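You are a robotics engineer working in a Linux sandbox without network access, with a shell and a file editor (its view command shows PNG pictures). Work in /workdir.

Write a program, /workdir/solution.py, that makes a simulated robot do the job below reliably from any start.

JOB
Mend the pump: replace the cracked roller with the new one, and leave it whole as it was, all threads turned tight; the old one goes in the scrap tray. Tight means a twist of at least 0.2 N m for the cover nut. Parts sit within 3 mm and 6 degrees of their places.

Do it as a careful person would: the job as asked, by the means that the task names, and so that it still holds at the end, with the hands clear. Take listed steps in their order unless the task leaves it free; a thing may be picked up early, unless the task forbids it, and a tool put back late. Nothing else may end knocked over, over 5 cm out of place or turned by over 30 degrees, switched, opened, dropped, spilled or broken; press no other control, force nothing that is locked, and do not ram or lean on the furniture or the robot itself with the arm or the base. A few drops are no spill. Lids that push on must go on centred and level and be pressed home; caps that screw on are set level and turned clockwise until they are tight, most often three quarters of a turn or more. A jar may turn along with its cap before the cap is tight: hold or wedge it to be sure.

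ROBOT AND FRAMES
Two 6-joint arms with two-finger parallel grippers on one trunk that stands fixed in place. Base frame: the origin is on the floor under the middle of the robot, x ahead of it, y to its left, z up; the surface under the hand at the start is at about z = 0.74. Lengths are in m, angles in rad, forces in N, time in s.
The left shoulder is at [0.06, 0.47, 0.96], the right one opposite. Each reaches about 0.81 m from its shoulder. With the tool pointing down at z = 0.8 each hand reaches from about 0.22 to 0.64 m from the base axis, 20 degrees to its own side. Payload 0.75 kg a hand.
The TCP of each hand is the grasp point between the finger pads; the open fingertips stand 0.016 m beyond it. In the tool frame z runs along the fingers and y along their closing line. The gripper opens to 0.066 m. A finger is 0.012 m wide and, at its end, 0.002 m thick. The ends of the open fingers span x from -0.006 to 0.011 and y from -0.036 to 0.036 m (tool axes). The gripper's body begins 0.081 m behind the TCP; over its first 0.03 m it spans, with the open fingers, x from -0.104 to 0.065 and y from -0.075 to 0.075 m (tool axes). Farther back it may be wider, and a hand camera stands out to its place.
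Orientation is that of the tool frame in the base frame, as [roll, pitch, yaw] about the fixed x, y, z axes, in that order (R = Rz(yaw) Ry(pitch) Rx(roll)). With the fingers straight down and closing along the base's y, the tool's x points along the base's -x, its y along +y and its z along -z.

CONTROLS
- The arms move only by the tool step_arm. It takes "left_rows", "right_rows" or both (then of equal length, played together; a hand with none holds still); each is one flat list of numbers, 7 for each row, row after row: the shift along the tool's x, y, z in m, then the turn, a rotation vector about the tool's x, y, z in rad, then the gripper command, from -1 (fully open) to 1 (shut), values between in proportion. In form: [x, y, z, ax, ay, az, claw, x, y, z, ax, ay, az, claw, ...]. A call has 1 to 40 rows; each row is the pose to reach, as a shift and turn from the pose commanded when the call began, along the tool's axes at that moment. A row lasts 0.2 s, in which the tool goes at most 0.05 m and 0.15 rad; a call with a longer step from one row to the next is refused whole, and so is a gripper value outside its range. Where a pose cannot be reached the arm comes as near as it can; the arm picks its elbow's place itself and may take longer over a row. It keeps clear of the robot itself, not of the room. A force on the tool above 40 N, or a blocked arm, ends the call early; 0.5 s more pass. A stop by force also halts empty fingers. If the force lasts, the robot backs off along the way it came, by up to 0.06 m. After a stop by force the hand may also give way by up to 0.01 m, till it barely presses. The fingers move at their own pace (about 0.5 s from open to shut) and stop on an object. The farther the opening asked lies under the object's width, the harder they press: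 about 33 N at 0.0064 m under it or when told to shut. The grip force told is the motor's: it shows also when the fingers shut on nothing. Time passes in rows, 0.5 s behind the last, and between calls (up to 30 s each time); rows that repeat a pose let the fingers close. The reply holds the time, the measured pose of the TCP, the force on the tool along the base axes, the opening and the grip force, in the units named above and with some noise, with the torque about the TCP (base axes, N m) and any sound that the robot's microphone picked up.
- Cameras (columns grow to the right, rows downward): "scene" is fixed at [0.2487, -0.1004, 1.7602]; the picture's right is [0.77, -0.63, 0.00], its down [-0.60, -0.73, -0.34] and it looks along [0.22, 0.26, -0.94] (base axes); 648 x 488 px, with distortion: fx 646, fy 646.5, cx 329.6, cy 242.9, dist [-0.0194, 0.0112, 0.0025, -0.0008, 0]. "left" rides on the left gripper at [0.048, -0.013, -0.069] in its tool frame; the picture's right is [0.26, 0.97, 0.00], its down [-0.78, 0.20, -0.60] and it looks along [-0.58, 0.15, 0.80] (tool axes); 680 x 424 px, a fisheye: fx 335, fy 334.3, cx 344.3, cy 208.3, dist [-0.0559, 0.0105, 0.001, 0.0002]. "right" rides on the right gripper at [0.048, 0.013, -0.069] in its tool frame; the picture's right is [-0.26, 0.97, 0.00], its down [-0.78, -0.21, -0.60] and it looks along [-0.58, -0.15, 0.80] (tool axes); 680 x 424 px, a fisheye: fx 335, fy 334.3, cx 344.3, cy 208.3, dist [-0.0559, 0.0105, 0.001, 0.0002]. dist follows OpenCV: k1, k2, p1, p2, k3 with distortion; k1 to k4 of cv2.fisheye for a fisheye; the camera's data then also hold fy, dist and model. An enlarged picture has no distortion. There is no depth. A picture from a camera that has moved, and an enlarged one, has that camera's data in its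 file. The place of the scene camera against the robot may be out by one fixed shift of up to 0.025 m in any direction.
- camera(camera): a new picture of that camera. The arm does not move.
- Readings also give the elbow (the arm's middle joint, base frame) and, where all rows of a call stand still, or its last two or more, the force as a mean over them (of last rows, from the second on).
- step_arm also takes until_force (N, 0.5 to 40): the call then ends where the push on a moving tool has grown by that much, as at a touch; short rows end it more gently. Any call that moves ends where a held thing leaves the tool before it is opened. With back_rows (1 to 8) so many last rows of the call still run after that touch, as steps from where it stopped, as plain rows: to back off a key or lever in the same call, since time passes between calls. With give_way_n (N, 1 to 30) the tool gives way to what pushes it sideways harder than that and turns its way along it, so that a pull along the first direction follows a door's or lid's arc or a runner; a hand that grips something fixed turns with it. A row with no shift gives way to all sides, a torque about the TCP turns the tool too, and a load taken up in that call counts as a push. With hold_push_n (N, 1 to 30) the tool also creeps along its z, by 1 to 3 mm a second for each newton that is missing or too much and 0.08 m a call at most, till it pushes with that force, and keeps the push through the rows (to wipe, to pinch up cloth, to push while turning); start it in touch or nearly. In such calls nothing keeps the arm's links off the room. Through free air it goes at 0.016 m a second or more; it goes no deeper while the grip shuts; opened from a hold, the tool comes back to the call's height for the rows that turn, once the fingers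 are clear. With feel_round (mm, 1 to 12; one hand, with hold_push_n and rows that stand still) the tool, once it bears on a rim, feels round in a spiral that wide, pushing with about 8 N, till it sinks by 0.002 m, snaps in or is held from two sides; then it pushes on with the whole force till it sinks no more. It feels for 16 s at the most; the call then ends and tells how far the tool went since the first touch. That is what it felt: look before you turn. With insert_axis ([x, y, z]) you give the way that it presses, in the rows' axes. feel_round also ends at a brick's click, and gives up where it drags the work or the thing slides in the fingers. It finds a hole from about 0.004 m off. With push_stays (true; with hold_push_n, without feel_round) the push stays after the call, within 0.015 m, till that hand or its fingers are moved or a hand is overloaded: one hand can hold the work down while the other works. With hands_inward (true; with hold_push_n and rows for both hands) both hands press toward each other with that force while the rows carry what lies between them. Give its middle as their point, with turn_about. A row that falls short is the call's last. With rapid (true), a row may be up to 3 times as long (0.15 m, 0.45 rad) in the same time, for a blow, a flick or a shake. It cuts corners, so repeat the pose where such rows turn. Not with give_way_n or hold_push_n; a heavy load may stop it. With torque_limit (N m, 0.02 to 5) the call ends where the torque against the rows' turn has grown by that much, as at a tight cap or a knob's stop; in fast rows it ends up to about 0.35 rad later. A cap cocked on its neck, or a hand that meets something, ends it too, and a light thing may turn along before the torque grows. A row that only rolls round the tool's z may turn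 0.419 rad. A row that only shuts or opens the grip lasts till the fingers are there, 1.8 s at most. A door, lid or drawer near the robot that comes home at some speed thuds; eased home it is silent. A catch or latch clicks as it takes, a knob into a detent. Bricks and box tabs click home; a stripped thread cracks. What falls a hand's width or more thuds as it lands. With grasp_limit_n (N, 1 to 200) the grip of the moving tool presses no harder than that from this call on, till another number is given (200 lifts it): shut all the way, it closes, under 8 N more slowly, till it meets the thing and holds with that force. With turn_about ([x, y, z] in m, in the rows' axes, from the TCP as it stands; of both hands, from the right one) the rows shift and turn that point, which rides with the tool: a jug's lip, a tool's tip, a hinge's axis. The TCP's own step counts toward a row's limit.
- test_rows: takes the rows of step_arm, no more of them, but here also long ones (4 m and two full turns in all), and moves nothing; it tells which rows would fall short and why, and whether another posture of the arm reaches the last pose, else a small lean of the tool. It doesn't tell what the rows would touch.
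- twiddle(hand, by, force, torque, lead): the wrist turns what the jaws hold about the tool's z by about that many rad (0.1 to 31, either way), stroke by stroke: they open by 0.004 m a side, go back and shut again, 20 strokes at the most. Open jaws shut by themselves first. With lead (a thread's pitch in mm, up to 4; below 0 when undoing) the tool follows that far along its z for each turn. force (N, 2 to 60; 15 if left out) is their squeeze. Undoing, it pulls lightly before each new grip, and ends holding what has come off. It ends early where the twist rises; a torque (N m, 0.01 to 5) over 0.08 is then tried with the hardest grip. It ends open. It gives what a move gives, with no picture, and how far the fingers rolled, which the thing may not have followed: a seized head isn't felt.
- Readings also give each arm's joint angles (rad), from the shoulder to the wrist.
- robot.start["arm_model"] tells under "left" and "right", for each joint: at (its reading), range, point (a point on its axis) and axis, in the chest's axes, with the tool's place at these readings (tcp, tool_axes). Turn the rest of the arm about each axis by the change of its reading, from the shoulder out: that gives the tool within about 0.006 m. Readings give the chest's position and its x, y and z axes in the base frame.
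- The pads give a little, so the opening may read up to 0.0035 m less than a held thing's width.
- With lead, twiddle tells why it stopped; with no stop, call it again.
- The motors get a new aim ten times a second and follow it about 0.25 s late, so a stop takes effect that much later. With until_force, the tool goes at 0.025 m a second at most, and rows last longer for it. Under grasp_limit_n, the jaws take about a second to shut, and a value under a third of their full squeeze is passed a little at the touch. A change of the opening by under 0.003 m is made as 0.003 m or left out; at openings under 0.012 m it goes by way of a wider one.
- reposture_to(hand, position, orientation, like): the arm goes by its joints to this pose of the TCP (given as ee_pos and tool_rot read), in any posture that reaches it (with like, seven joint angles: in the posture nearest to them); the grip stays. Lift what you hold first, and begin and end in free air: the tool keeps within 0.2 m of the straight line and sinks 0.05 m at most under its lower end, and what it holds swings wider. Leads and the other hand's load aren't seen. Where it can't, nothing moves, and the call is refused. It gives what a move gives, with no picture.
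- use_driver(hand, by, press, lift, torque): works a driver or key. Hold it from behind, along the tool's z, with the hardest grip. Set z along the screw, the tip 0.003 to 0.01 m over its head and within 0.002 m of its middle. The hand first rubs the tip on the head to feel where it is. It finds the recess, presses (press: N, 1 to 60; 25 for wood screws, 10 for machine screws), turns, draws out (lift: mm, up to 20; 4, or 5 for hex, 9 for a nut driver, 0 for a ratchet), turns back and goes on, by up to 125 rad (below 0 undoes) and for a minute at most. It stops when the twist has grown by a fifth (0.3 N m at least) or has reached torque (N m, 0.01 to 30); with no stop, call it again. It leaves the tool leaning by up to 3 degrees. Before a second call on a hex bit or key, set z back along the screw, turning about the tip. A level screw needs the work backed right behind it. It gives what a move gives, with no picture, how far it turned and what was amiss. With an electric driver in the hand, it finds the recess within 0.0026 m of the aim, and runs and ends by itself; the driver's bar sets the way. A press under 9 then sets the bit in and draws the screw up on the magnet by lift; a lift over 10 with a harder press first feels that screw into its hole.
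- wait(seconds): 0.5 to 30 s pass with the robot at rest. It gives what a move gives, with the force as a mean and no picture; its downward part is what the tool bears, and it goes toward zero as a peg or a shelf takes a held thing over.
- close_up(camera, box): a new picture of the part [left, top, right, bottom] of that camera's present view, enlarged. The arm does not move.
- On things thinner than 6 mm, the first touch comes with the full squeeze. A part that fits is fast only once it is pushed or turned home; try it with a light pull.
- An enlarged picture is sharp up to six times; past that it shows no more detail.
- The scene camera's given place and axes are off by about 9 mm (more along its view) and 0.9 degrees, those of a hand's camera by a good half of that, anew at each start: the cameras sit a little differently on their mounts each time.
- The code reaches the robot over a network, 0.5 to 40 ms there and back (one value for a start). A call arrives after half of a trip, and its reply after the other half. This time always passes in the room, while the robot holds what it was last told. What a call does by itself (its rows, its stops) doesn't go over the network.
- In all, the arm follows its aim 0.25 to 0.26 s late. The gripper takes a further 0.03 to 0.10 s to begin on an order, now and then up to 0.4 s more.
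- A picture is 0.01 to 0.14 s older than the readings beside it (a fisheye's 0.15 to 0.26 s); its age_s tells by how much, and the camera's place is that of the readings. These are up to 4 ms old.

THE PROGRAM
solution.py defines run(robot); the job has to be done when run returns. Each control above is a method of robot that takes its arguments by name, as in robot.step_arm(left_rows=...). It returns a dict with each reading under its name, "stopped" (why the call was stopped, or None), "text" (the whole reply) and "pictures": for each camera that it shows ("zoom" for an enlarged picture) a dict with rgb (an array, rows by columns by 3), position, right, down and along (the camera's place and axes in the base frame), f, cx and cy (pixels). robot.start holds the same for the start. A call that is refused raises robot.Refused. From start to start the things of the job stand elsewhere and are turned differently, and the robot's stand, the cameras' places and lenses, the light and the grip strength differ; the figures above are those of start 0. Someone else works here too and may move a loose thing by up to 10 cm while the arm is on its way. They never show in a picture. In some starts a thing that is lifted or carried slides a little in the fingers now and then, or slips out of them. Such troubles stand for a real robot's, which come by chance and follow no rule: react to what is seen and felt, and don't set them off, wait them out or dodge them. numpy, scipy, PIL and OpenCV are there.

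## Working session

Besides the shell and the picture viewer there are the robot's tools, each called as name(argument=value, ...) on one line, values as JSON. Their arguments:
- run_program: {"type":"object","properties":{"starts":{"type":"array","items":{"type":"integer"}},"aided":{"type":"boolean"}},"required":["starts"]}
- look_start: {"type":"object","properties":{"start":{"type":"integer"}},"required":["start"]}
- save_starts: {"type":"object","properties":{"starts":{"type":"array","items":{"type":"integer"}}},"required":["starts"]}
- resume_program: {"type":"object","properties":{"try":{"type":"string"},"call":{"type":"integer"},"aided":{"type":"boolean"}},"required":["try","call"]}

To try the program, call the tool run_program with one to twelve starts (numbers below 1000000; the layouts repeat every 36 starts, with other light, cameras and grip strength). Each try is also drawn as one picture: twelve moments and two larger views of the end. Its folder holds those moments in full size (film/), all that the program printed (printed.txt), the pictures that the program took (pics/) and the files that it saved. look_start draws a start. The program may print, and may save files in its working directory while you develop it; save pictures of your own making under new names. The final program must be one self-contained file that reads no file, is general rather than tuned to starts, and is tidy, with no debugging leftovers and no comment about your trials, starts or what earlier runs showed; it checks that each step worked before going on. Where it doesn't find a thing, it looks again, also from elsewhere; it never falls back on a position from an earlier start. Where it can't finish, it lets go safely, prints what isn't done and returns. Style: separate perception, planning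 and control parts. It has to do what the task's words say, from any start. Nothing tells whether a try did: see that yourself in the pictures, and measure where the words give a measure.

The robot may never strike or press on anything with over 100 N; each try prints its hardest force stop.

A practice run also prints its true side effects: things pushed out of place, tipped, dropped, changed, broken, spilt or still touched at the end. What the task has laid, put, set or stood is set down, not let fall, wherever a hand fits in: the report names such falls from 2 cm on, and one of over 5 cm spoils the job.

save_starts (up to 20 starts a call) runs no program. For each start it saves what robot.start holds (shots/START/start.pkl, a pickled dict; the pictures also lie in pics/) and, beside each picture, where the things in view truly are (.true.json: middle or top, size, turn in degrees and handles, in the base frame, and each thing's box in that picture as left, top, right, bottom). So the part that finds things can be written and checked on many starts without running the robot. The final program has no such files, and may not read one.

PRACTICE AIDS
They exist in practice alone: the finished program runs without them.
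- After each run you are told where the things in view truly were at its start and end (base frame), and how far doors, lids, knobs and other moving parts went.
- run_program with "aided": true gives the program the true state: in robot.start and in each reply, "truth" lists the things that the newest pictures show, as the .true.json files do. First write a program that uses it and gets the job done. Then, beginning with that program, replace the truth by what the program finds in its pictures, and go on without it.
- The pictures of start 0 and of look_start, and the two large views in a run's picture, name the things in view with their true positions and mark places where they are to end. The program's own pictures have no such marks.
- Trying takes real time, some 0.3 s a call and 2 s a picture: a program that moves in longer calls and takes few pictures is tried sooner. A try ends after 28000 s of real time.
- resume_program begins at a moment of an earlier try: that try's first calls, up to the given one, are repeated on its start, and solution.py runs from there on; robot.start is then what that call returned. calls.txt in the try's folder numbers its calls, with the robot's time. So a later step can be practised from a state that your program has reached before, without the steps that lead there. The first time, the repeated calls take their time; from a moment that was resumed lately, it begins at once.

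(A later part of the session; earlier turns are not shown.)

```bash
cd /workdir && wc -l src/*.py && ls dev | head -80
```

```text
  107 src/a_geometry.py
   57 src/a_kin.py
  322 src/b_shapes.py
  194 src/c_fit.py
   85 src/c_search.py
   76 src/d_calib.py
  269 src/e_scene.py
  251 src/f_plan.py
  148 src/g_arm.py
  352 src/h_hand.py
  172 src/i_job.py
 2033 total
ba.py
ba1.pkl
ed.py
inj.py
lib.py
off.py
t1.py
t10.py
t11.py
t12.py
t13.py
t14.py
t15.py
t16.py
t17.py
t2.py
t20.py
t21.py
t22.py
t23.py
t24.py
t25.py
t26.py
t27.py
t28.py
t29.py
t3.py
t30.py
t31.py
t32.py
t33.py
t34.py
t35.py
t36.py
t37.py
t4.py
t5.py
t6.py
t7.py
t8.py
t9.py
viz.py
wrap.py
x.py
x1.py
x10.py
x11.py
x2.py
x3.py
x4.py
x5.py
x6.py
x7.py
x8.py
x9.py
x_base.py
```

```bash
cd /workdir && cat src/i_job.py
```

```text
# ============================================================================ the job

ATTEMPTS = 6


class Job:
    """The steps of the repair. Each goes by the state of the scene, so it can be tried again."""

    def __init__(self, robot):
        start = robot.start
        chest = Pose(start["chest position"], np.array(start["chest axes"]).T)
        calibration = Calibration({side: Chain(start["arm_model"][side], chest) for side in ("left", "right")})
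        self.scene = Scene(robot, calibration)
        self.left, self.right = (Hand(Arm(robot, side, calibration), self.scene) for side in ("left", "right"))
        self.hand, self.pump_place = self.left, None

    def steps(self):
        scene = self.scene
        near, far = scene.nuts
        return [("find the pump, the new roller and the scrap tray", self.survey),
                ("bring the pump within reach", self.draw_pump_near),
                *((f"take off the {part.name}", partial(self.remove, part))
                  for part in (far, near, scene.cover, scene.cap, scene.plate)),
                ("put the cracked roller in the scrap tray", self.scrap),
                *((f"fit the {part.name}", partial(self.install, part))
                  for part in (scene.spare, scene.plate, scene.cap, scene.cover)),
                (f"put on the {near.name}", partial(self.put_on, near)),
                (f"screw on the {far.name}", partial(self.screw_on, far)),
                ("leave the pump near its place", self.put_pump_back),
                (f"tighten the {near.name}", partial(self.screw_on, near))]

    def use(self, hand):
        """Work with this hand from now on; the other one gets out of the way."""
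        if hand is not self.hand:
            self.hand.rest()
            self.hand = hand
        return hand

    def survey(self):
        self.right.rest()
        self.left.search(self.scene.spare, self.scene.tray, views=3)
        self.pump_place = self.scene.pump.p

    def draw_pump_near(self):
        for _ in range(3):
            tow = self.left.plan.tow(self.pump_place)
            if tow:
                self.left.tow_pump(*tow)

    def put_pump_back(self):
        way = (self.pump_place - self.scene.pump.p) * (1, 1, 0)
        if norm(way) > NEAR_ITS_PLACE:
            self.left.tow_pump(self.scene.nuts[0], way)

    def remove(self, part):
        if part.bearer == PUMP:
            if part.kind is NUT:
                self.left.unscrew(part)
            self.left.take_from_pump(part)
            self.left.park(part)

    def find_cracked_roller(self):
        hand, scene = self.left, self.scene
        for heading in (270, 180, 225):
            hand.close_in(lambda: scene.pump @ Pose(spot(0, 0, 185).p, upright(heading * DEG)), hand.look_at_pump)
            if scene.see_rollers():
                return
        raise Mishap("no roller looks cracked")

    def scrap(self):
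        roller = self.scene.cracked
        if not roller.seat:
            self.find_cracked_roller()
        if roller.bearer == PUMP:
            self.left.take_from_pump(roller)
        elif roller.bearer == BENCH and self.left.plan.grasp(roller, roller.pose):
            self.left.take_from_bench(roller)
        if roller.bearer is self.left.arm and not self.left.plan.scrap_pose(roller):
            self.left.park(roller, self.right.plan)
        if roller.bearer == BENCH:
            self.use(self.right).search(roller, views=2)
            self.right.take_from_bench(roller)
        if roller.bearer is self.hand.arm:
            self.deliver(roller)
        self.use(self.left)

    def deliver(self, roller):
        hand, tray = self.hand, self.scene.tray

        def goal():
            tool = hand.plan.scrap_pose(roller)
            if not tool:
                raise Mishap("the scrap tray is out of reach")
            return tool

        hand.travel(hand.plan.within_reach(goal().raised(90 * MM)))
        hand.look_at(tray)
        hand.set_down(roller, goal())
        roller.bearer = None
        hand.look_at(tray)
        if not self.scene.see_scrap():
            raise Mishap("the cracked roller does not show in the tray")

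    def fetch(self, part):
        """Get a part into the hand, the right way up and with the hand upright over it."""
        if part.bearer == PUMP:
            return self.left.take_from_pump(part)
        for _ in range(3):
            upright_hand = self.left.take_from_bench(part)
            if part.lying:
                self.left.stand_up(part)
            elif upright_hand:
                return None
            else:
                self.left.park(part)
        raise Mishap(f"there is no good hold on the {part.name}")

    def install(self, part):
        self.fetch(part)
        self.left.put_in_pump(part, push=(12 if part.kind is CAP else 6) * MM)
        self.left.check_home(part)

    def put_on(self, nut):
        if nut.bearer == PUMP:
            self.left.over_seat(nut)
        else:
            self.fetch(nut)
            self.left.put_in_pump(nut, above_seat=THREAD)
        self.left.run_down(nut)

    def screw_on(self, nut):
        self.put_on(nut)
        self.left.tighten(nut)
        self.left.check_home(nut)

    def recover(self):
        """Get clear after a mishap and find what has been lost."""
        self.hand.get_clear()
        self.use(self.left)
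        for part in self.scene.parts[::-1]:
            if part.lost:
                self.left.find(part)

    def attempt(self, step):
        """Try a step some times; gives the reason why it failed, or None."""
        reason = None
        for _ in range(ATTEMPTS):
            try:
                if reason:
                    self.recover()
                return step()
            except (Mishap, self.scene.robot.Refused) as mishap:
                reason = str(mishap)
        return reason

    def run(self):
        steps = self.steps()
        for number, (name, step) in enumerate(steps):
            reason = self.attempt(step)
            if reason:
                print(f"Could not {name}: {reason}. Not done: {'; '.join(name for name, _ in steps[number:])}.")
                self.attempt(self.hand.get_clear)
                break
        else:
            print("The pump is mended and closed, and the cracked roller is in the scrap tray.")
        self.attempt(self.hand.rest)


def run(robot):
    Job(robot).run()
```

```bash
cd /workdir && cat src/h_hand.py
```

```text
# ============================================================================ control: the skills of a hand

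THREAD = 6 * MM
STROKES_PER_THREAD = 36
TIGHT, TIGHT_ENOUGH = 0.32, 0.235
NUDGES = np.vstack([np.zeros((2, 2)), circle(1.5 * MM, 4)[[0, 2, 1, 3]]])


class Hand:
    """What one hand can do. Each skill raises Mishap where it does not come off."""

    def __init__(self, arm, scene):
        self.arm, self.scene, self.plan = arm, scene, Planner(arm, scene)

    # ---- going and looking

    def travel(self, target):
        *way, last = self.plan.route(target) if self.scene.pump else [target]
        for pose in way:
            self.arm.move(pose, rest=0)
        self.arm.move(last, 0.02, rest=3)

    def rise(self, height):
        self.arm.move(self.plan.within_reach(self.arm.pose.raised(height)), 0.01)

    def rest(self):
        self.travel(REST[self.arm.side])

    def calibrate(self):
        """Find how the camera sits on the hand, against a background on which the fingertips show."""
        if self.arm.side in self.scene.calibration.mounts:
            return
        self.arm.set_grip(FULL_OPENING)
        fits, pictures = [], []
        for pose in self.plan.viewpoints():
            self.travel(pose)
            fits.append(self.scene.see_mount(self.arm, pictures))
            if len(fits) > 1 and fits[-1][0] > 0.94:
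                break
        self.scene.calibration.mounts[self.arm.side] = max(fits[1:], key=lambda fit: fit[0])[1]

    def search(self, *things, views=1):
        """Look from one viewpoint after another till these things have been seen, and the pump so many times."""
        self.calibrate()
        missing = list(things)
        for pose in self.plan.viewpoints():
            self.travel(pose)
            views -= self.scene.look(self.arm)
            missing = [thing for thing in missing if not (self.scene.pump and self.scene.see_loose(thing))]
            if not missing and views <= 0:
                return
        raise Mishap(f"the {missing[0].name if missing else 'pump'} is not to be found")

    def find(self, part):
        """Look for a lost part on the board, and failing that on its pin or stud."""
        try:
            self.search(part)
        except Mishap:
            if not part.seat:
                raise
            self.over_seat(part.fitted())
            part.pose = part.seat.raised(self.offset_from_seat(part)[2])

    def look_at_pump(self, aside=None):
        if not self.scene.look(self.arm, aside):
            raise Mishap("the pump does not show")
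        held = self.scene.held_by(self.arm)
        if held:
            self.check_grip(held)
            self.scene.see_in_hand(held)

    def look_at(self, thing):
        self.scene.look(self.arm)
        if not self.scene.see_on_bench(thing):
            thing.bearer = None
            raise Mishap(f"the {thing.name} is no longer where it was")

    def close_in(self, goal, look):
        """Go to a pose that depends on what is seen, till a look from there agrees with it."""
        for _ in range(4):
            target = goal()
            self.travel(self.plan.within_reach(target))
            look()
            if norm((goal().p - target.p)[:2]) < 7 * MM:
                return
        raise Mishap("the goal keeps moving")

    def over_seat(self, part):
        self.arm.set_grip(wide_enough(part))
        self.close_in(lambda: self.plan.seat_grip(part).raised(HOVER), lambda: self.look_at_pump(part))

    # ---- taking and putting

    def check_grip(self, part):
        if abs(self.arm.opening - part.kind.width * MM) > 3 * MM:
            raise Mishap(f"the {part.name} is not in the fingers as it should be")

    def grip(self, part, goal, look):
        """Come down round a part, make sure that it is still there, and shut the fingers on it."""
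        target = goal()
        self.arm.settle(target.raised(20 * MM), within=1.2 * MM, height=3 * MM)
        self.arm.settle(target)
        look()
        if norm(goal().p - target.p) > 4 * MM:
            raise Mishap(f"the {part.name} has moved")
        self.arm.settle(goal())
        self.arm.set_grip(SHUT, 3)
        if self.arm.opening < part.kind.width * MM / 2:
            part.bearer = None
        self.check_grip(part)

    def hold(self, part):
        """Note a part as held: the fingers centre it between them and turn one that lies in line with them."""
        pose = self.scene.pose_of(part)
        if part.lying:
            pose = pose.spun(wrap(self.arm.pose.yaw - part.heading - pose.yaw, math.pi))
        self.scene.put(part, self.arm, pose)
        part.pose = part.pose.shifted(part.pose.p * (0, -1, 0))

    def foot_level(self, part):
        return self.scene.pump.inverse()(self.scene.pose_of(part).p)[2]

    def take_from_pump(self, part):
        self.over_seat(part)
        self.grip(part, lambda: self.plan.seat_grip(part), lambda: self.look_at_pump(part))
        self.hold(part)
        self.draw_off(part)

    def draw_off(self, part):
        """Lift a part straight off its pin or stud."""
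        start = self.arm.pose
        for _ in range(12):
            if self.foot_level(part) > part.entry + 4 * MM:
                return self.check_grip(part)
            risen = self.arm.pose.p[2] - start.p[2]
            self.arm.move(start.raised(risen + (5 if risen < 4 * MM else 10) * MM), 0.003, rest=1)
        raise Mishap(f"the {part.name} does not come off")

    def take_from_bench(self, part, choose=None):
        """Pick a part up, by the best grasp or by one chosen for its pose; tells whether the hand stood upright."""
        def goal():
            nonlocal chosen, seen, kind
            if part.kind is not kind or norm(part.pose.p - seen.p) > 6 * MM:
                chosen, seen, kind = (choose or partial(self.plan.grasp, part))(part.pose), part.pose, part.kind
            if not chosen:
                raise Mishap(f"there is no way to get at the {part.name}")
            turn = wrap(part.pose.yaw - seen.yaw, kind.symmetry) if kind.symmetry else 0
            return chosen.turned(UP * turn, seen.p).shifted(part.pose.p - seen.p)

        chosen = seen = kind = None
        self.arm.set_grip(wide_enough(part))
        self.close_in(lambda: goal().raised(HOVER), lambda: self.look_at(part))
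        self.grip(part, goal, lambda: self.look_at(part))
        self.hold(part)
        self.rise(25 * MM)
        self.check_grip(part)
        return angle_between(chosen.axis, -UP) < 3 * DEG

    def stand_up(self, roller):
        """Lay the held roller down, take it by one end with the hand leaning, and set it down leaning the other way."""
        laying = self.plan.turning_place(roller)
        self.set_down(roller, laying)
        self.take_from_bench(roller, lambda pose: end_grip(pose, laying.yaw, STEEP))
        lying, tool = self.scene.pose_of(roller), self.arm.pose
        foot = lying((0, math.copysign(15 * MM, lying.R[:, 1] @ tool.axis), 11 * MM))
        roller.kind = roller.standing
        self.scene.put(roller, self.arm, Pose(foot, swing(UP, unit(lying((0, 0, 11 * MM)) - foot))))
        tool = tool.turned(-2 * STEEP * tool.R[:, 1], tool(PADS))
        self.set_down(roller, tool.raised(self.scene.level + 3 * MM - tool(roller.pose.p)[2]))

    def set_down(self, part, tool):
        """Lower the held part till the ground takes it, at about this pose of the tool, and let go."""
        self.travel(self.plan.within_reach(tool.raised(22 * MM)))
        self.check_grip(part)
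        self.arm.settle(tool.raised(7 * MM), within=2 * MM, height=2 * MM)
        for depth in np.arange(0, 17, 2) * MM:
            before = self.arm.pose.p[2]
            self.arm.move(tool.raised(-depth), 0.003, rest=1, free=False)
            if before - self.arm.pose.p[2] < 0.8 * MM and self.arm.pose.p[2] - tool.p[2] + depth > 2.5 * MM:
                break
        self.check_grip(part)
        pose = self.scene.pose_of(part)
        self.arm.let_go(wide_enough(part))
        self.scene.put(part, BENCH, Pose(pose.p, swing(pose.axis, UP) @ pose.R))
        self.rise(HOVER)

    def park(self, part, taker=None):
        self.set_down(part, self.plan.parking(part, taker) @ part.pose.inverse())
        self.look_at(part)

    def put_in_pump(self, part, above_seat=0.0, push=6 * MM):
        """Lead the held part over its pin or stud and down to rest; push is how far the aim may lead it."""
        def tool(level, nudge=(0, 0)):
            seated = self.plan.seated(part).shifted((*nudge, level - part.seat.p[2]))
            return self.plan.within_reach(seated @ part.pose.inverse(), part.pose.p)

        rest = part.seat.p[2] + above_seat
        self.close_in(lambda: tool(self.scene.pump_height + 22 * MM), self.look_at_pump)
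        for nudge in NUDGES:
            self.close_in(lambda: tool(part.entry + 12 * MM), self.look_at_pump)
            if self.lower(part, partial(tool, nudge=nudge), rest, push):
                break
            self.draw_off(part)
        else:
            raise Mishap(f"the {part.name} does not go on")
        self.check_grip(part)
        self.arm.let_go(wide_enough(part))
        part.bearer, part.pose = PUMP, part.seat.raised(above_seat)

    def lower(self, part, tool, rest, push):
        """Go down in stages; tells whether the part got to rest rather than stood on something."""
        arm = self.arm
        ready = arm.swung(arm.joints_for(tool(part.entry - 1 * MM)), 5.5 * MM)
        arm.settle(self.scene.calibration.tool(arm.side, ready), within=0.5 * MM, patience=8)
        level = part.entry - 4 * MM
        arm.sink(self.foot_level(part) - level)
        if self.foot_level(part) > part.entry - 2 * MM:
            level -= 2.5 * MM
            arm.sink(self.foot_level(part) - level)
        while True:
            foot = self.foot_level(part)
            if foot - level > (push if foot < part.entry - 1.5 * MM else 5 * MM) or level < rest - push + 4 * MM:
                return abs(foot - rest) < 2.5 * MM
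            level = min(max(level - 6 * MM, rest - 2.5 * MM), level - 2.5 * MM)
            arm.move(tool(level), 0.003, rest=1, free=False)

    def offset_from_seat(self, part):
        """How far a part is from its seat, seen from where the hand is or else from a little higher."""
        for _ in range(3):
            self.look_at_pump(part)
            offset = self.scene.see_on_pump(part)
            if offset is not None:
                return offset
            self.rise(15 * MM)
        part.bearer = None
        raise Mishap(f"the {part.name} does not show in its place")

    def check_home(self, part):
        self.rise(20 * MM)
        offset = self.offset_from_seat(part)
        if norm(offset[:2]) > 2.5 * MM or abs(offset[2]) > 1.8 * MM:
            part.pose = part.seat.shifted(offset)
            raise Mishap(f"the {part.name} is not home")

    def get_clear(self):
        """After a mishap: leave a held part on its pin or stud or else on the board, and look at the pump afresh."""
        arm, held = self.arm, self.scene.held_by(self.arm)
        if held:
            arm.set_grip(SHUT, 2)
            foot = self.scene.pump.inverse()(self.scene.pose_of(held).p)
            if arm.opening < held.kind.width * MM / 2:
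                held.bearer = None
            elif norm((foot - held.seat.p)[:2]) < 8 * MM and foot[2] < held.entry - 2 * MM:
                held.fitted()
        if not self.scene.held_by(arm):
            arm.let_go(max(arm.opening, 36 * MM))
        self.search()
        if self.scene.held_by(arm):
            self.park(held)

    # ---- turning the nuts

    def nut_height(self, nut):
        nut.pose = nut.seat.raised(float(np.clip(self.offset_from_seat(nut)[2], 0, THREAD)))
        return nut.pose.p[2] - nut.seat.p[2]

    def begin_stroke(self, nut, way):
        """Open fingers round the nut, turned back by half a stroke; way is 1 to undo and -1 to do up."""
        self.arm.settle(self.plan.seat_grip(nut) @ Pose().spun(way * STROKE / 2), height=2 * MM, patience=3)
        return self.arm.slack()

    def spin(self, nut, way, strokes=4):
        """Turn a nut by some quick strokes of the wrist, with a light grip."""
        start = self.begin_stroke(nut, way)
        aims = [start + way * STROKE * third / 3 * ROLL for third in (0, 1, 2, 3, 3, 3, 2, 1, 0, 0)]
        grips = [(NUT.width - (4 if way > 0 else 2.5)) * MM] * 5 + [(NUT.width + 7) * MM] * 5
        if not self.arm.send(aims * strokes, grips * strokes, may_stop=True):
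            self.arm.let_go(grips[-1])

    def unscrew(self, nut):
        """Turn a nut till it has risen by its thread and rises no more."""
        self.over_seat(nut)
        self.arm.settle(self.plan.seat_grip(nut))
        height = self.nut_height(nut)
        for _ in range(14):
            before = height
            self.spin(nut, 1)
            self.spin(nut, 1)
            height = self.nut_height(nut)
            if height > THREAD - 1 * MM and height - before < 0.6 * MM:
                return
        raise Mishap(f"the {nut.name} does not come loose")

    def run_down(self, nut):
        """Spin a nut down to within about a turn of its seat."""
        for _ in range(12):
            left = int((self.nut_height(nut) - 1 * MM) / THREAD * STROKES_PER_THREAD)
            if left < 3:
                return
            for strokes in (min(left, 4), min(left - 4, 4)):
                if strokes > 0:
                    self.spin(nut, -1, strokes)
        raise Mishap(f"the {nut.name} does not take its thread")

    def tighten(self, nut):
        """Turn a nut stroke by stroke till it meets the cover, then slowly till it is tight."""
        bearing = False
        for _ in range(24):
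            start, twist = self.begin_stroke(nut, -1), 0.0
            idle = np.mean([self.twist_after(0) for _ in range(6)]) if bearing else 0.0
            self.arm.send([start] * 3, [SHUT] * 3)
            self.check_grip(nut)
            if bearing:
                twist = self.wring(idle)
                bearing = twist > 0.12
            else:
                aims = [start - STROKE * sixth / 6 * ROLL for sixth in range(1, 7)]
                bearing = not self.arm.send(aims, may_stop=True, torque_limit=0.15)
            self.arm.let_go((NUT.width + 7) * MM)
            if twist >= TIGHT_ENOUGH:
                nut.fitted()
                return
        raise Mishap(f"the {nut.name} does not get tight")

    def twist_after(self, turn):
        """Roll the wrist clockwise and tell the twist against it (N m)."""
        self.arm.send([self.arm.aim - turn * ROLL] * 3)
        return -self.arm.torque @ self.arm.read_pose.axis

    def wring(self, idle):
        """Twist the gripped nut in small steps till it is tight or the twist grows no more; tells the most twist."""
        twists, means = [], []
        for _ in range(int(STROKE / (1.5 * DEG))):
            twists.append(self.twist_after(1.5 * DEG) - idle)
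            means.append(sum(twists[-3:]) / 3)
            if means[-1] > TIGHT or max(means) > TIGHT_ENOUGH and np.argmax(means) < len(means) - 8:
                break
        return float(max(means))

    def tow_pump(self, nut, shift):
        """Draw or push the pump over the board by one of its nuts."""
        self.over_seat(nut)
        self.grip(nut, lambda: self.plan.seat_grip(nut), lambda: self.look_at_pump(nut))
        start = self.arm.pose
        self.arm.drag(shift)
        self.arm.let_go(wide_enough(nut))
        self.scene.pump = towed(self.scene.pump, nut, (self.arm.pose.p - start.p) * (1, 1, 0))
        self.scene.calibration.doubt_pump(4 * MM, 3 * DEG, self.scene.pump)
        self.rise(HOVER)
        self.look_at_pump()
```

```bash
cd /workdir && cat src/e_scene.py src/c_search.py
```

```text
# ============================================================================ perception: what lies where

PUMP, BENCH = "pump", "bench"
LANDMARKS = (NUT, COVER, CAP)
PADS = np.array([0.0, 0.0, 9 * MM])


class Mishap(Exception):
    """A step did not go as planned."""


@dataclass(eq=False)
class Part:
    """A loose thing, with its pose in the frame of its bearer: the pump, the bench, an arm or None (unknown).

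    seat is its place in the pump, entry the height at which it meets its pin or stud on the way
    there, and heading the side of it, in its own frame, on which the hand's camera is to be.
    """
    name: str
    kind: Kind
    seat: Pose = None
    entry: float = 0.0
    heading: float = 270 * DEG
    bearer: object = None
    pose: Pose = None

    def __post_init__(self):
        self.standing = self.kind

    @property
    def lying(self):
        return self.kind is not self.standing

    @property
    def lost(self):
        return self.bearer is None and self.pose is not None

    def fitted(self):
        self.kind, self.bearer, self.pose = self.standing, PUMP, self.seat
        return self


def spot(x, y, z):
    return Pose(np.array([x, y, z]) * MM)


def rounds(doubt, view, point):
    """Search ranges for a fit, from wide enough for this doubt down to two pixels."""
    pixels = 3 * math.sqrt(np.linalg.eigvalsh(doubt[:3, :3]).max()) * view.focal[0] / norm(point - view.pose.p)
    first = float(np.clip(pixels, 8, 22))
    return (first, *np.geomspace(first, 2, 4 + int(first / 6)), 2)


class Scene:
    """What is known of the pump, its parts and the bare board. The see_ methods read the newest picture."""

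    def __init__(self, robot, calibration):
        self.robot, self.calibration = robot, calibration
        self.arm = self.view = self.pump = None
        self.floor = np.zeros(GRID.shape[:2], np.float32)
        self.nuts = [Part(f"{name} cover nut", NUT, spot(side * STUD_X, 0, 100), STUD_TOP * MM, math.pi).fitted()
                     for name, side in (("left", -1), ("right", 1))]
        self.cover = Part("cover", COVER, spot(0, 0, 95), STUD_TOP * MM, math.pi).fitted()
        self.cap = Part("shaft cap", CAP, spot(0, 0, 133), SHAFT_TOP * MM).fitted()
        self.plate = Part("roller plate", PLATE, spot(0, 0, 112), SHAFT_TOP * MM).fitted()
        self.spare = Part("new roller", ROLLER, entry=PIN_TOP * MM)
        self.cracked = Part("cracked roller", CRACKED_ROLLER, entry=PIN_TOP * MM)
        self.tray = Part("scrap tray", TRAY)
        self.parts = [*self.nuts, self.cover, self.cap, self.plate, self.spare, self.cracked, self.tray]

    @property
    def level(self):
        return self.calibration.pump().p[2]

    @property
    def pump_height(self):
        """The top of the pump, with any lost part taken to be in it."""
        return max([SHAFT_TOP * MM] + [(part.seat if part.lost else part.pose).p[2] + part.kind.height * MM
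                                       for part in self.parts if part.bearer == PUMP or part.lost and part.seat])

    def frame(self, bearer):
        return self.pump if bearer == PUMP else Pose() if bearer == BENCH else bearer.pose

    def pose_of(self, part):
        return self.frame(part.bearer) @ part.pose

    def put(self, part, bearer, pose):
        part.bearer, part.pose = bearer, self.frame(bearer).inverse() @ pose

    def held_by(self, arm):
        return next((part for part in self.parts if part.bearer is arm), None)

    def pump_solids(self, but=None):
        """The drive and what sits in it; the shiny parts, which have play, only hide things."""
        return DRIVE.solids + [replace(prism.moved(*part.pose.p / MM), weight=prism.weight * (part.kind in LANDMARKS))
                               for part in self.parts for prism in part.kind.prisms
                               if part.bearer == PUMP and part is not but]

    def loose_bodies(self, bearers, but=None):
        return [Body(part.kind.solids, self.pose_of(part)) for part in self.parts
                if part.bearer in bearers and part is not but]

    def fingers(self):
        return Body(finger_hulls(self.arm.opening), self.arm.pose)

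    def hiders(self, but=None):
        pump = [Body(self.pump_solids(but), self.pump)] if self.pump else []
        return [self.fingers(), *pump, *self.loose_bodies((BENCH, self.arm), but)]

    def see_mount(self, arm, earlier):
        """Find how the camera sits on the hand; tells how well the fingertips showed.

        They show best against the lightest background of this picture and the earlier ones, which it joins.
        """
        picture = self.robot.close_up(camera=arm.side, box=[180, 40, 510, 370])["pictures"]["zoom"]
        earlier.append(picture["rgb"])
        view = View({**picture, "rgb": np.max(earlier, axis=0)}, arm.read_pose.inverse() @ camera_pose(picture))
        mount, fit = fit_mount([view], arm.opening)
        return fit.share, mount

    def look(self, arm, aside=None):
        """Take a picture and tell whether the pump shows in it. aside is a part whose place in it is in doubt."""
        picture = self.robot.camera(camera=arm.side)["pictures"][arm.side]
        self.arm, self.view = arm, View(picture, self.calibration.camera(arm.side, arm.q))
        seen = self.see_pump(aside)
        if self.pump:
            votes = Chart(self.view, self.level, self.hiders()).layer("board", 0)
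            near = np.linalg.norm(GRID - self.view.pose.p[:2], axis=2) < 1.3 * (self.view.pose.p[2] - self.level)
            self.floor = np.where(near & (np.abs(votes) > 0.5), votes, self.floor)
        return seen

    def see_pump(self, aside):
        """Fit the pump where it stood; if it is not there, wherever its colours show."""
        calibration = self.calibration
        state, doubt = calibration.state, calibration.doubt
        for shift, turn, pose in self.pump_guesses():
            calibration.doubt_pump(shift, turn, pose)
            if self.fit_pump(aside, 200 if pose else 60):
                return True
            calibration.state, calibration.doubt = state, doubt
        return False

    def pump_guesses(self):
        if self.pump:
            yield 0.7 * MM, 0.5 * DEG, None
            yield 5 * MM, 3 * DEG, None
        yaw = self.pump.yaw if self.pump else -math.pi / 2
        chart = Chart(self.view, self.level, [self.fingers(), *self.loose_bodies((self.arm,))])
        for score, pose in chart.match(DRIVE, count=2):
            if score > 0.25:
                yield 15 * MM, 6 * DEG, Pose(pose.p, rot_z(yaw + wrap(pose.yaw - yaw, math.pi)))

    def fit_pump(self, aside, least):
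        arm, view, guess = self.arm, self.view, self.calibration.pump()
        pivot = guess((0, 0, 0.1))
        slopes, doubt = self.calibration.expectation(arm.side, arm.q, pivot)
        others = [self.fingers(), *self.loose_bodies((BENCH, arm))]
        if aside and aside.bearer == PUMP:
            others.append(Body(aside.kind.solids, guess @ aside.pose))
        fit = fit_body(Body(self.pump_solids(aside), guess), others, [view], doubt, pivot, rounds(doubt, view, pivot))
        if fit.share < 0.68 or fit.count < least or fit.surprise(doubt) > 35:
            return False
        self.calibration.learn(slopes, doubt, fit)
        seen = view.pose.inverse() @ fit.pose
        view.pose = self.calibration.camera(arm.side, arm.q)
        self.pump = view.pose @ seen
        return True

    def fit_part(self, part, pose, doubt, pivot):
        """The pose at which the part shows near this one or, more plainly, somewhat farther off; else None."""
        symmetry = part.kind.symmetry
        turns = np.arange(-5, 5) * symmetry / 10 if 0 < symmetry < math.pi and part.bearer in (BENCH, None) else [0]
        hiders = self.hiders(part)
        for doubt, least in ((doubt, 0.6), (9 * doubt, 0.72)):
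            fit = max((fit_body(Body(part.kind.solids, pose.spun(turn)), hiders, [self.view], doubt, pivot,
                                rounds(doubt, self.view, pivot)) for turn in turns), key=lambda fit: fit.count)
            if fit.share > least and fit.count >= 20 and fit.surprise(doubt) < 30:
                return fit.pose
        return None

    def see_on_bench(self, part):
        """Measure the place of a thing on the board; if it has been moved or has fallen, search the picture."""
        if part.bearer == BENCH and self.see_resting(part, part.pose):
            return True
        chart, was = Chart(self.view, self.level, self.hiders(part)), part.kind
        for kind in filter(None, (part.standing, part.pose and part.standing.lying)):
            part.kind = kind
            for score, pose in chart.match(kind, self.board() - 1.0, count=5):
                if part.bearer == BENCH and kind.symmetry:
                    pose = pose.spun(part.pose.yaw + wrap(pose.yaw - part.pose.yaw, kind.symmetry) - pose.yaw)
                if score > 0.4 and self.see_resting(part, pose):
                    return True
        part.kind = was
        return False

    def see_resting(self, part, pose):
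        top = pose((0, 0, part.kind.height * MM))
        slack = 1.5 * MM + 0.015 * norm(top - self.view.pose.p)
        doubt = spread(np.array([slack, slack, 1.2 * MM]), np.array([0.3, 0.3, 4]) * DEG)
        found = self.fit_part(part, Pose([*pose.p[:2], self.level], rot_z(pose.yaw)), doubt, top)
        if found:
            self.put(part, BENCH, found)
        return bool(found)

    def see_scrap(self):
        """Whether the cracked roller's brown shows in the tray."""
        brown = Chart(self.view, self.level, [self.fingers()]).layer("brown", 22) > 0.3
        inside = TRAY.solids[0].distance(self.tray.pose.inverse()(cell_points(self.level)[brown]) / MM) < 0
        if inside.sum() * CELL ** 2 > (12 * MM) ** 2:
            self.cracked.bearer = self.tray
        return self.cracked.bearer is self.tray

    def see_loose(self, part):
        return self.see_on_bench(part) or (part is self.cracked and self.see_scrap())

    def see_in_hand(self, part):
        """Measure how a thing sits in the fingers."""
        tool = self.arm.pose
        doubt = spread(np.array([1.5, 0.5, 1.5]) * MM, np.array([0.7, 2, 1.2]) * DEG, tool.R)
        found = self.fit_part(part, self.pose_of(part), doubt, tool(PADS))
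        if found:
            self.put(part, self.arm, found)
        return bool(found)

    def see_on_pump(self, part):
        """How far a part lies from its seat, along the pump's axes; None if it does not show there."""
        pose = self.pose_of(part)
        doubt = spread(np.array([0.8, 0.8, 2.5]) * MM, np.array([0.7, 0.7, 2]) * DEG)
        found = self.fit_part(part, pose, doubt, pose((0, 0, part.kind.height * MM)))
        return found and self.pump.inverse()(found.p) - part.seat.p

    def see_rollers(self):
        """Find how the rotor stands and which of its rollers is the worn, brown one."""
        chart = Chart(self.view, self.level, [self.fingers()])
        face = np.column_stack([circle(7.5, 12), np.full(12, 112)])

        def likeness(turn):
            return np.mean([chart.vote(tint, self.pump((face + (*pin, 0)) * MM @ rot_z(turn).T))
                            for tint, pin in zip(("brown", "light", "light"), PINS)])

        turn = max(np.arange(-180, 180, 3) * DEG, key=likeness)
        if likeness(turn) < 0.4:
            return False
        kinds = (CRACKED_ROLLER, ROLLER, ROLLER)
        rotor = [solid.moved(*pin, 82) for kind, pin in zip(kinds, PINS) for solid in kind.solids]
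        fit = fit_body(Body(rotor, self.pump @ Pose().spun(turn)), [self.fingers(), Body(DRIVE.solids, self.pump)],
                       [self.view], spread(0.5 * MM, np.array([0.1, 0.1, 6]) * DEG), self.pump((0, 0, 0.112)),
                       (12, 8, 5, 3, 2, 2))
        if fit.share < 0.6:
            return False
        rotor = Pose().spun((self.pump.inverse() @ fit.pose).yaw)
        self.cracked.seat, *sound = (rotor @ spot(*pin, 82) for pin in PINS)
        self.spare.seat = self.cracked.fitted().seat
        self.parts += [Part("roller", ROLLER, seat).fitted() for seat in sound]
        self.plate.seat = self.plate.seat.spun(wrap(rotor.yaw, PLATE.symmetry))
        return True

    def board(self):
        """The cells of the grid that lie on the board."""
        bare = ndimage.binary_opening(self.floor > 0, iterations=3)
        labels, count = ndimage.label(bare)
        sizes = ndimage.sum(bare, labels, np.arange(count + 1))
        cells = np.argwhere(sizes[labels] > 0.1 * sizes.max())[:, ::-1].astype(np.int32)
        board = np.zeros(bare.shape, np.uint8)
        if len(cells):
            cv2.fillConvexPoly(board, cv2.convexHull(cells), 1)
        return board > 0


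# ============================================================================ perception: searching the bench by colour

CELL = 3 * MM
GRID = np.stack(np.meshgrid(np.arange(0.12, 0.78, CELL), np.arange(-0.36, 0.66, CELL), indexing="ij"), axis=-1)
BOARD_COLOUR = np.array([85.0, 115.0, 145.0])


def cell_points(height):
    return np.dstack([GRID, np.full(GRID.shape[:2], height)])


def tints(view):
    """How much each pixel belongs to each class of colour, with the blue board as the white balance."""
    rgb = view.smooth + 3
    bluish = (rgb[..., 2] - rgb[..., 0] > 0.11 * rgb.sum(axis=2)) & (rgb.sum(axis=2) > 150)
    if bluish.sum() > 2000:
        rgb = rgb * (BOARD_COLOUR / np.percentile(rgb[bluish], 60, axis=0)).astype(np.float32)
    light = rgb.sum(axis=2) / BOARD_COLOUR.sum()
    r, g, b = np.moveaxis(rgb / rgb.sum(axis=2, keepdims=True), 2, 0)
    board = ramp(b - r, 0.09, 0.12) * ramp(light, 0.25, 0.35)
    grey = ramp(np.abs(b - r), 0.14, 0.09)
    yellow = ramp(g - b, 0.14, 0.2) * ramp(r - g, -0.02, 0.02)
    return {"board": board,
            "light": grey * ramp(light, 0.72, 0.95),
            "dark": ramp(light, 0.8, 0.62) * (1 - board) * ramp(r - b, 0.2, 0.1),
            "red": ramp(r - g, 0.17, 0.24),
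            "brown": ramp(r - b, 0.1, 0.17) * ramp(r - g, 0.24, 0.17) * ramp(r - g, 0.02, 0.05) * (1 - yellow),
            "yellow": yellow}


def open_pixels(view, hiders):
    """The part of a picture that the lens shows and that none of these bodies hides."""
    columns, rows = np.meshgrid(np.arange(view.size[0]), np.arange(view.size[1]))
    seen = np.hypot(columns - view.centre[0], rows - view.centre[1]) < 0.92 * view.focal[0] * FISHEYE_RIM
    hidden = np.zeros(seen.shape, np.uint8)
    for body in hiders:
        for solid in body.solids:
            if isinstance(solid, (Prism, Hull)):
                pixels = view.project(body.pose(solid.skin() * MM))
                pixels = pixels[np.abs(pixels).max(axis=1) < 2000].astype(np.int32)
                if len(pixels):
                    cv2.fillConvexPoly(hidden, cv2.convexHull(pixels), 1)
    return seen & (cv2.dilate(hidden, np.ones((5, 5), np.uint8)) == 0)


class Chart:
    """The tints of one view laid out on the bench's grid: 1 for yes, -1 for no, 0 where hidden."""

    def __init__(self, view, level, hiders):
        self.view, self.level, self.pixels = view, level, {}
        seen = open_pixels(view, hiders)
        self.votes = {name: ((2 * tint - 1) * seen).astype(np.float32) for name, tint in tints(view).items()}

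    def layer(self, tint, height):
        if height not in self.pixels:
            pixels = self.view.project(cell_points(self.level + height * MM))
            self.pixels[height] = np.clip(pixels, -10, 5000).astype(np.float32)
        return cv2.remap(self.votes[tint], self.pixels[height], None, cv2.INTER_LINEAR)

    def vote(self, tint, points):
        pixels = np.clip(self.view.project(points), -10, 5000).astype(np.float32)
        return float(cv2.remap(self.votes[tint], pixels[None], None, cv2.INTER_LINEAR).mean())

    def match(self, kind, bonus=0.0, count=1):
        """The best places for a thing of this kind, as (score, pose); bonus is added to the map of scores."""
        layers = [np.max([probe.sign * self.layer(probe.tint, z) for z in probe.heights], axis=0)
                  for probe in kind.probes]
        yaws = np.arange(0, math.pi, CELL * 2 / (kind.radius * MM)) if kind.symmetry == math.pi else [0.0]
        scores = np.zeros((len(yaws), *GRID.shape[:2]), np.float32)
        for score, yaw in zip(scores, yaws):
            for probe, layer in zip(kind.probes, layers):
                cells = np.round(probe.points @ rot_z(yaw)[:2, :2].T * MM / CELL).astype(int)
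                half = np.abs(cells).max()
                padded = np.pad(layer, half)
                for i, j in cells + half:
                    score += padded[i:i + layer.shape[0], j:j + layer.shape[1]] / (len(cells) * len(layers))
        best, found = scores.max(axis=0), []
        ranking = cv2.GaussianBlur(best, (0, 0), 0.8) + bonus
        for _ in range(count):
            i, j = np.unravel_index(ranking.argmax(), ranking.shape)
            found.append((float(best[i, j]), Pose([*GRID[i, j], self.level], rot_z(yaws[scores[:, i, j].argmax()]))))
            ranking = ranking - 9 * (np.linalg.norm(GRID - GRID[i, j], axis=2) < 20 * MM)
        return found
```

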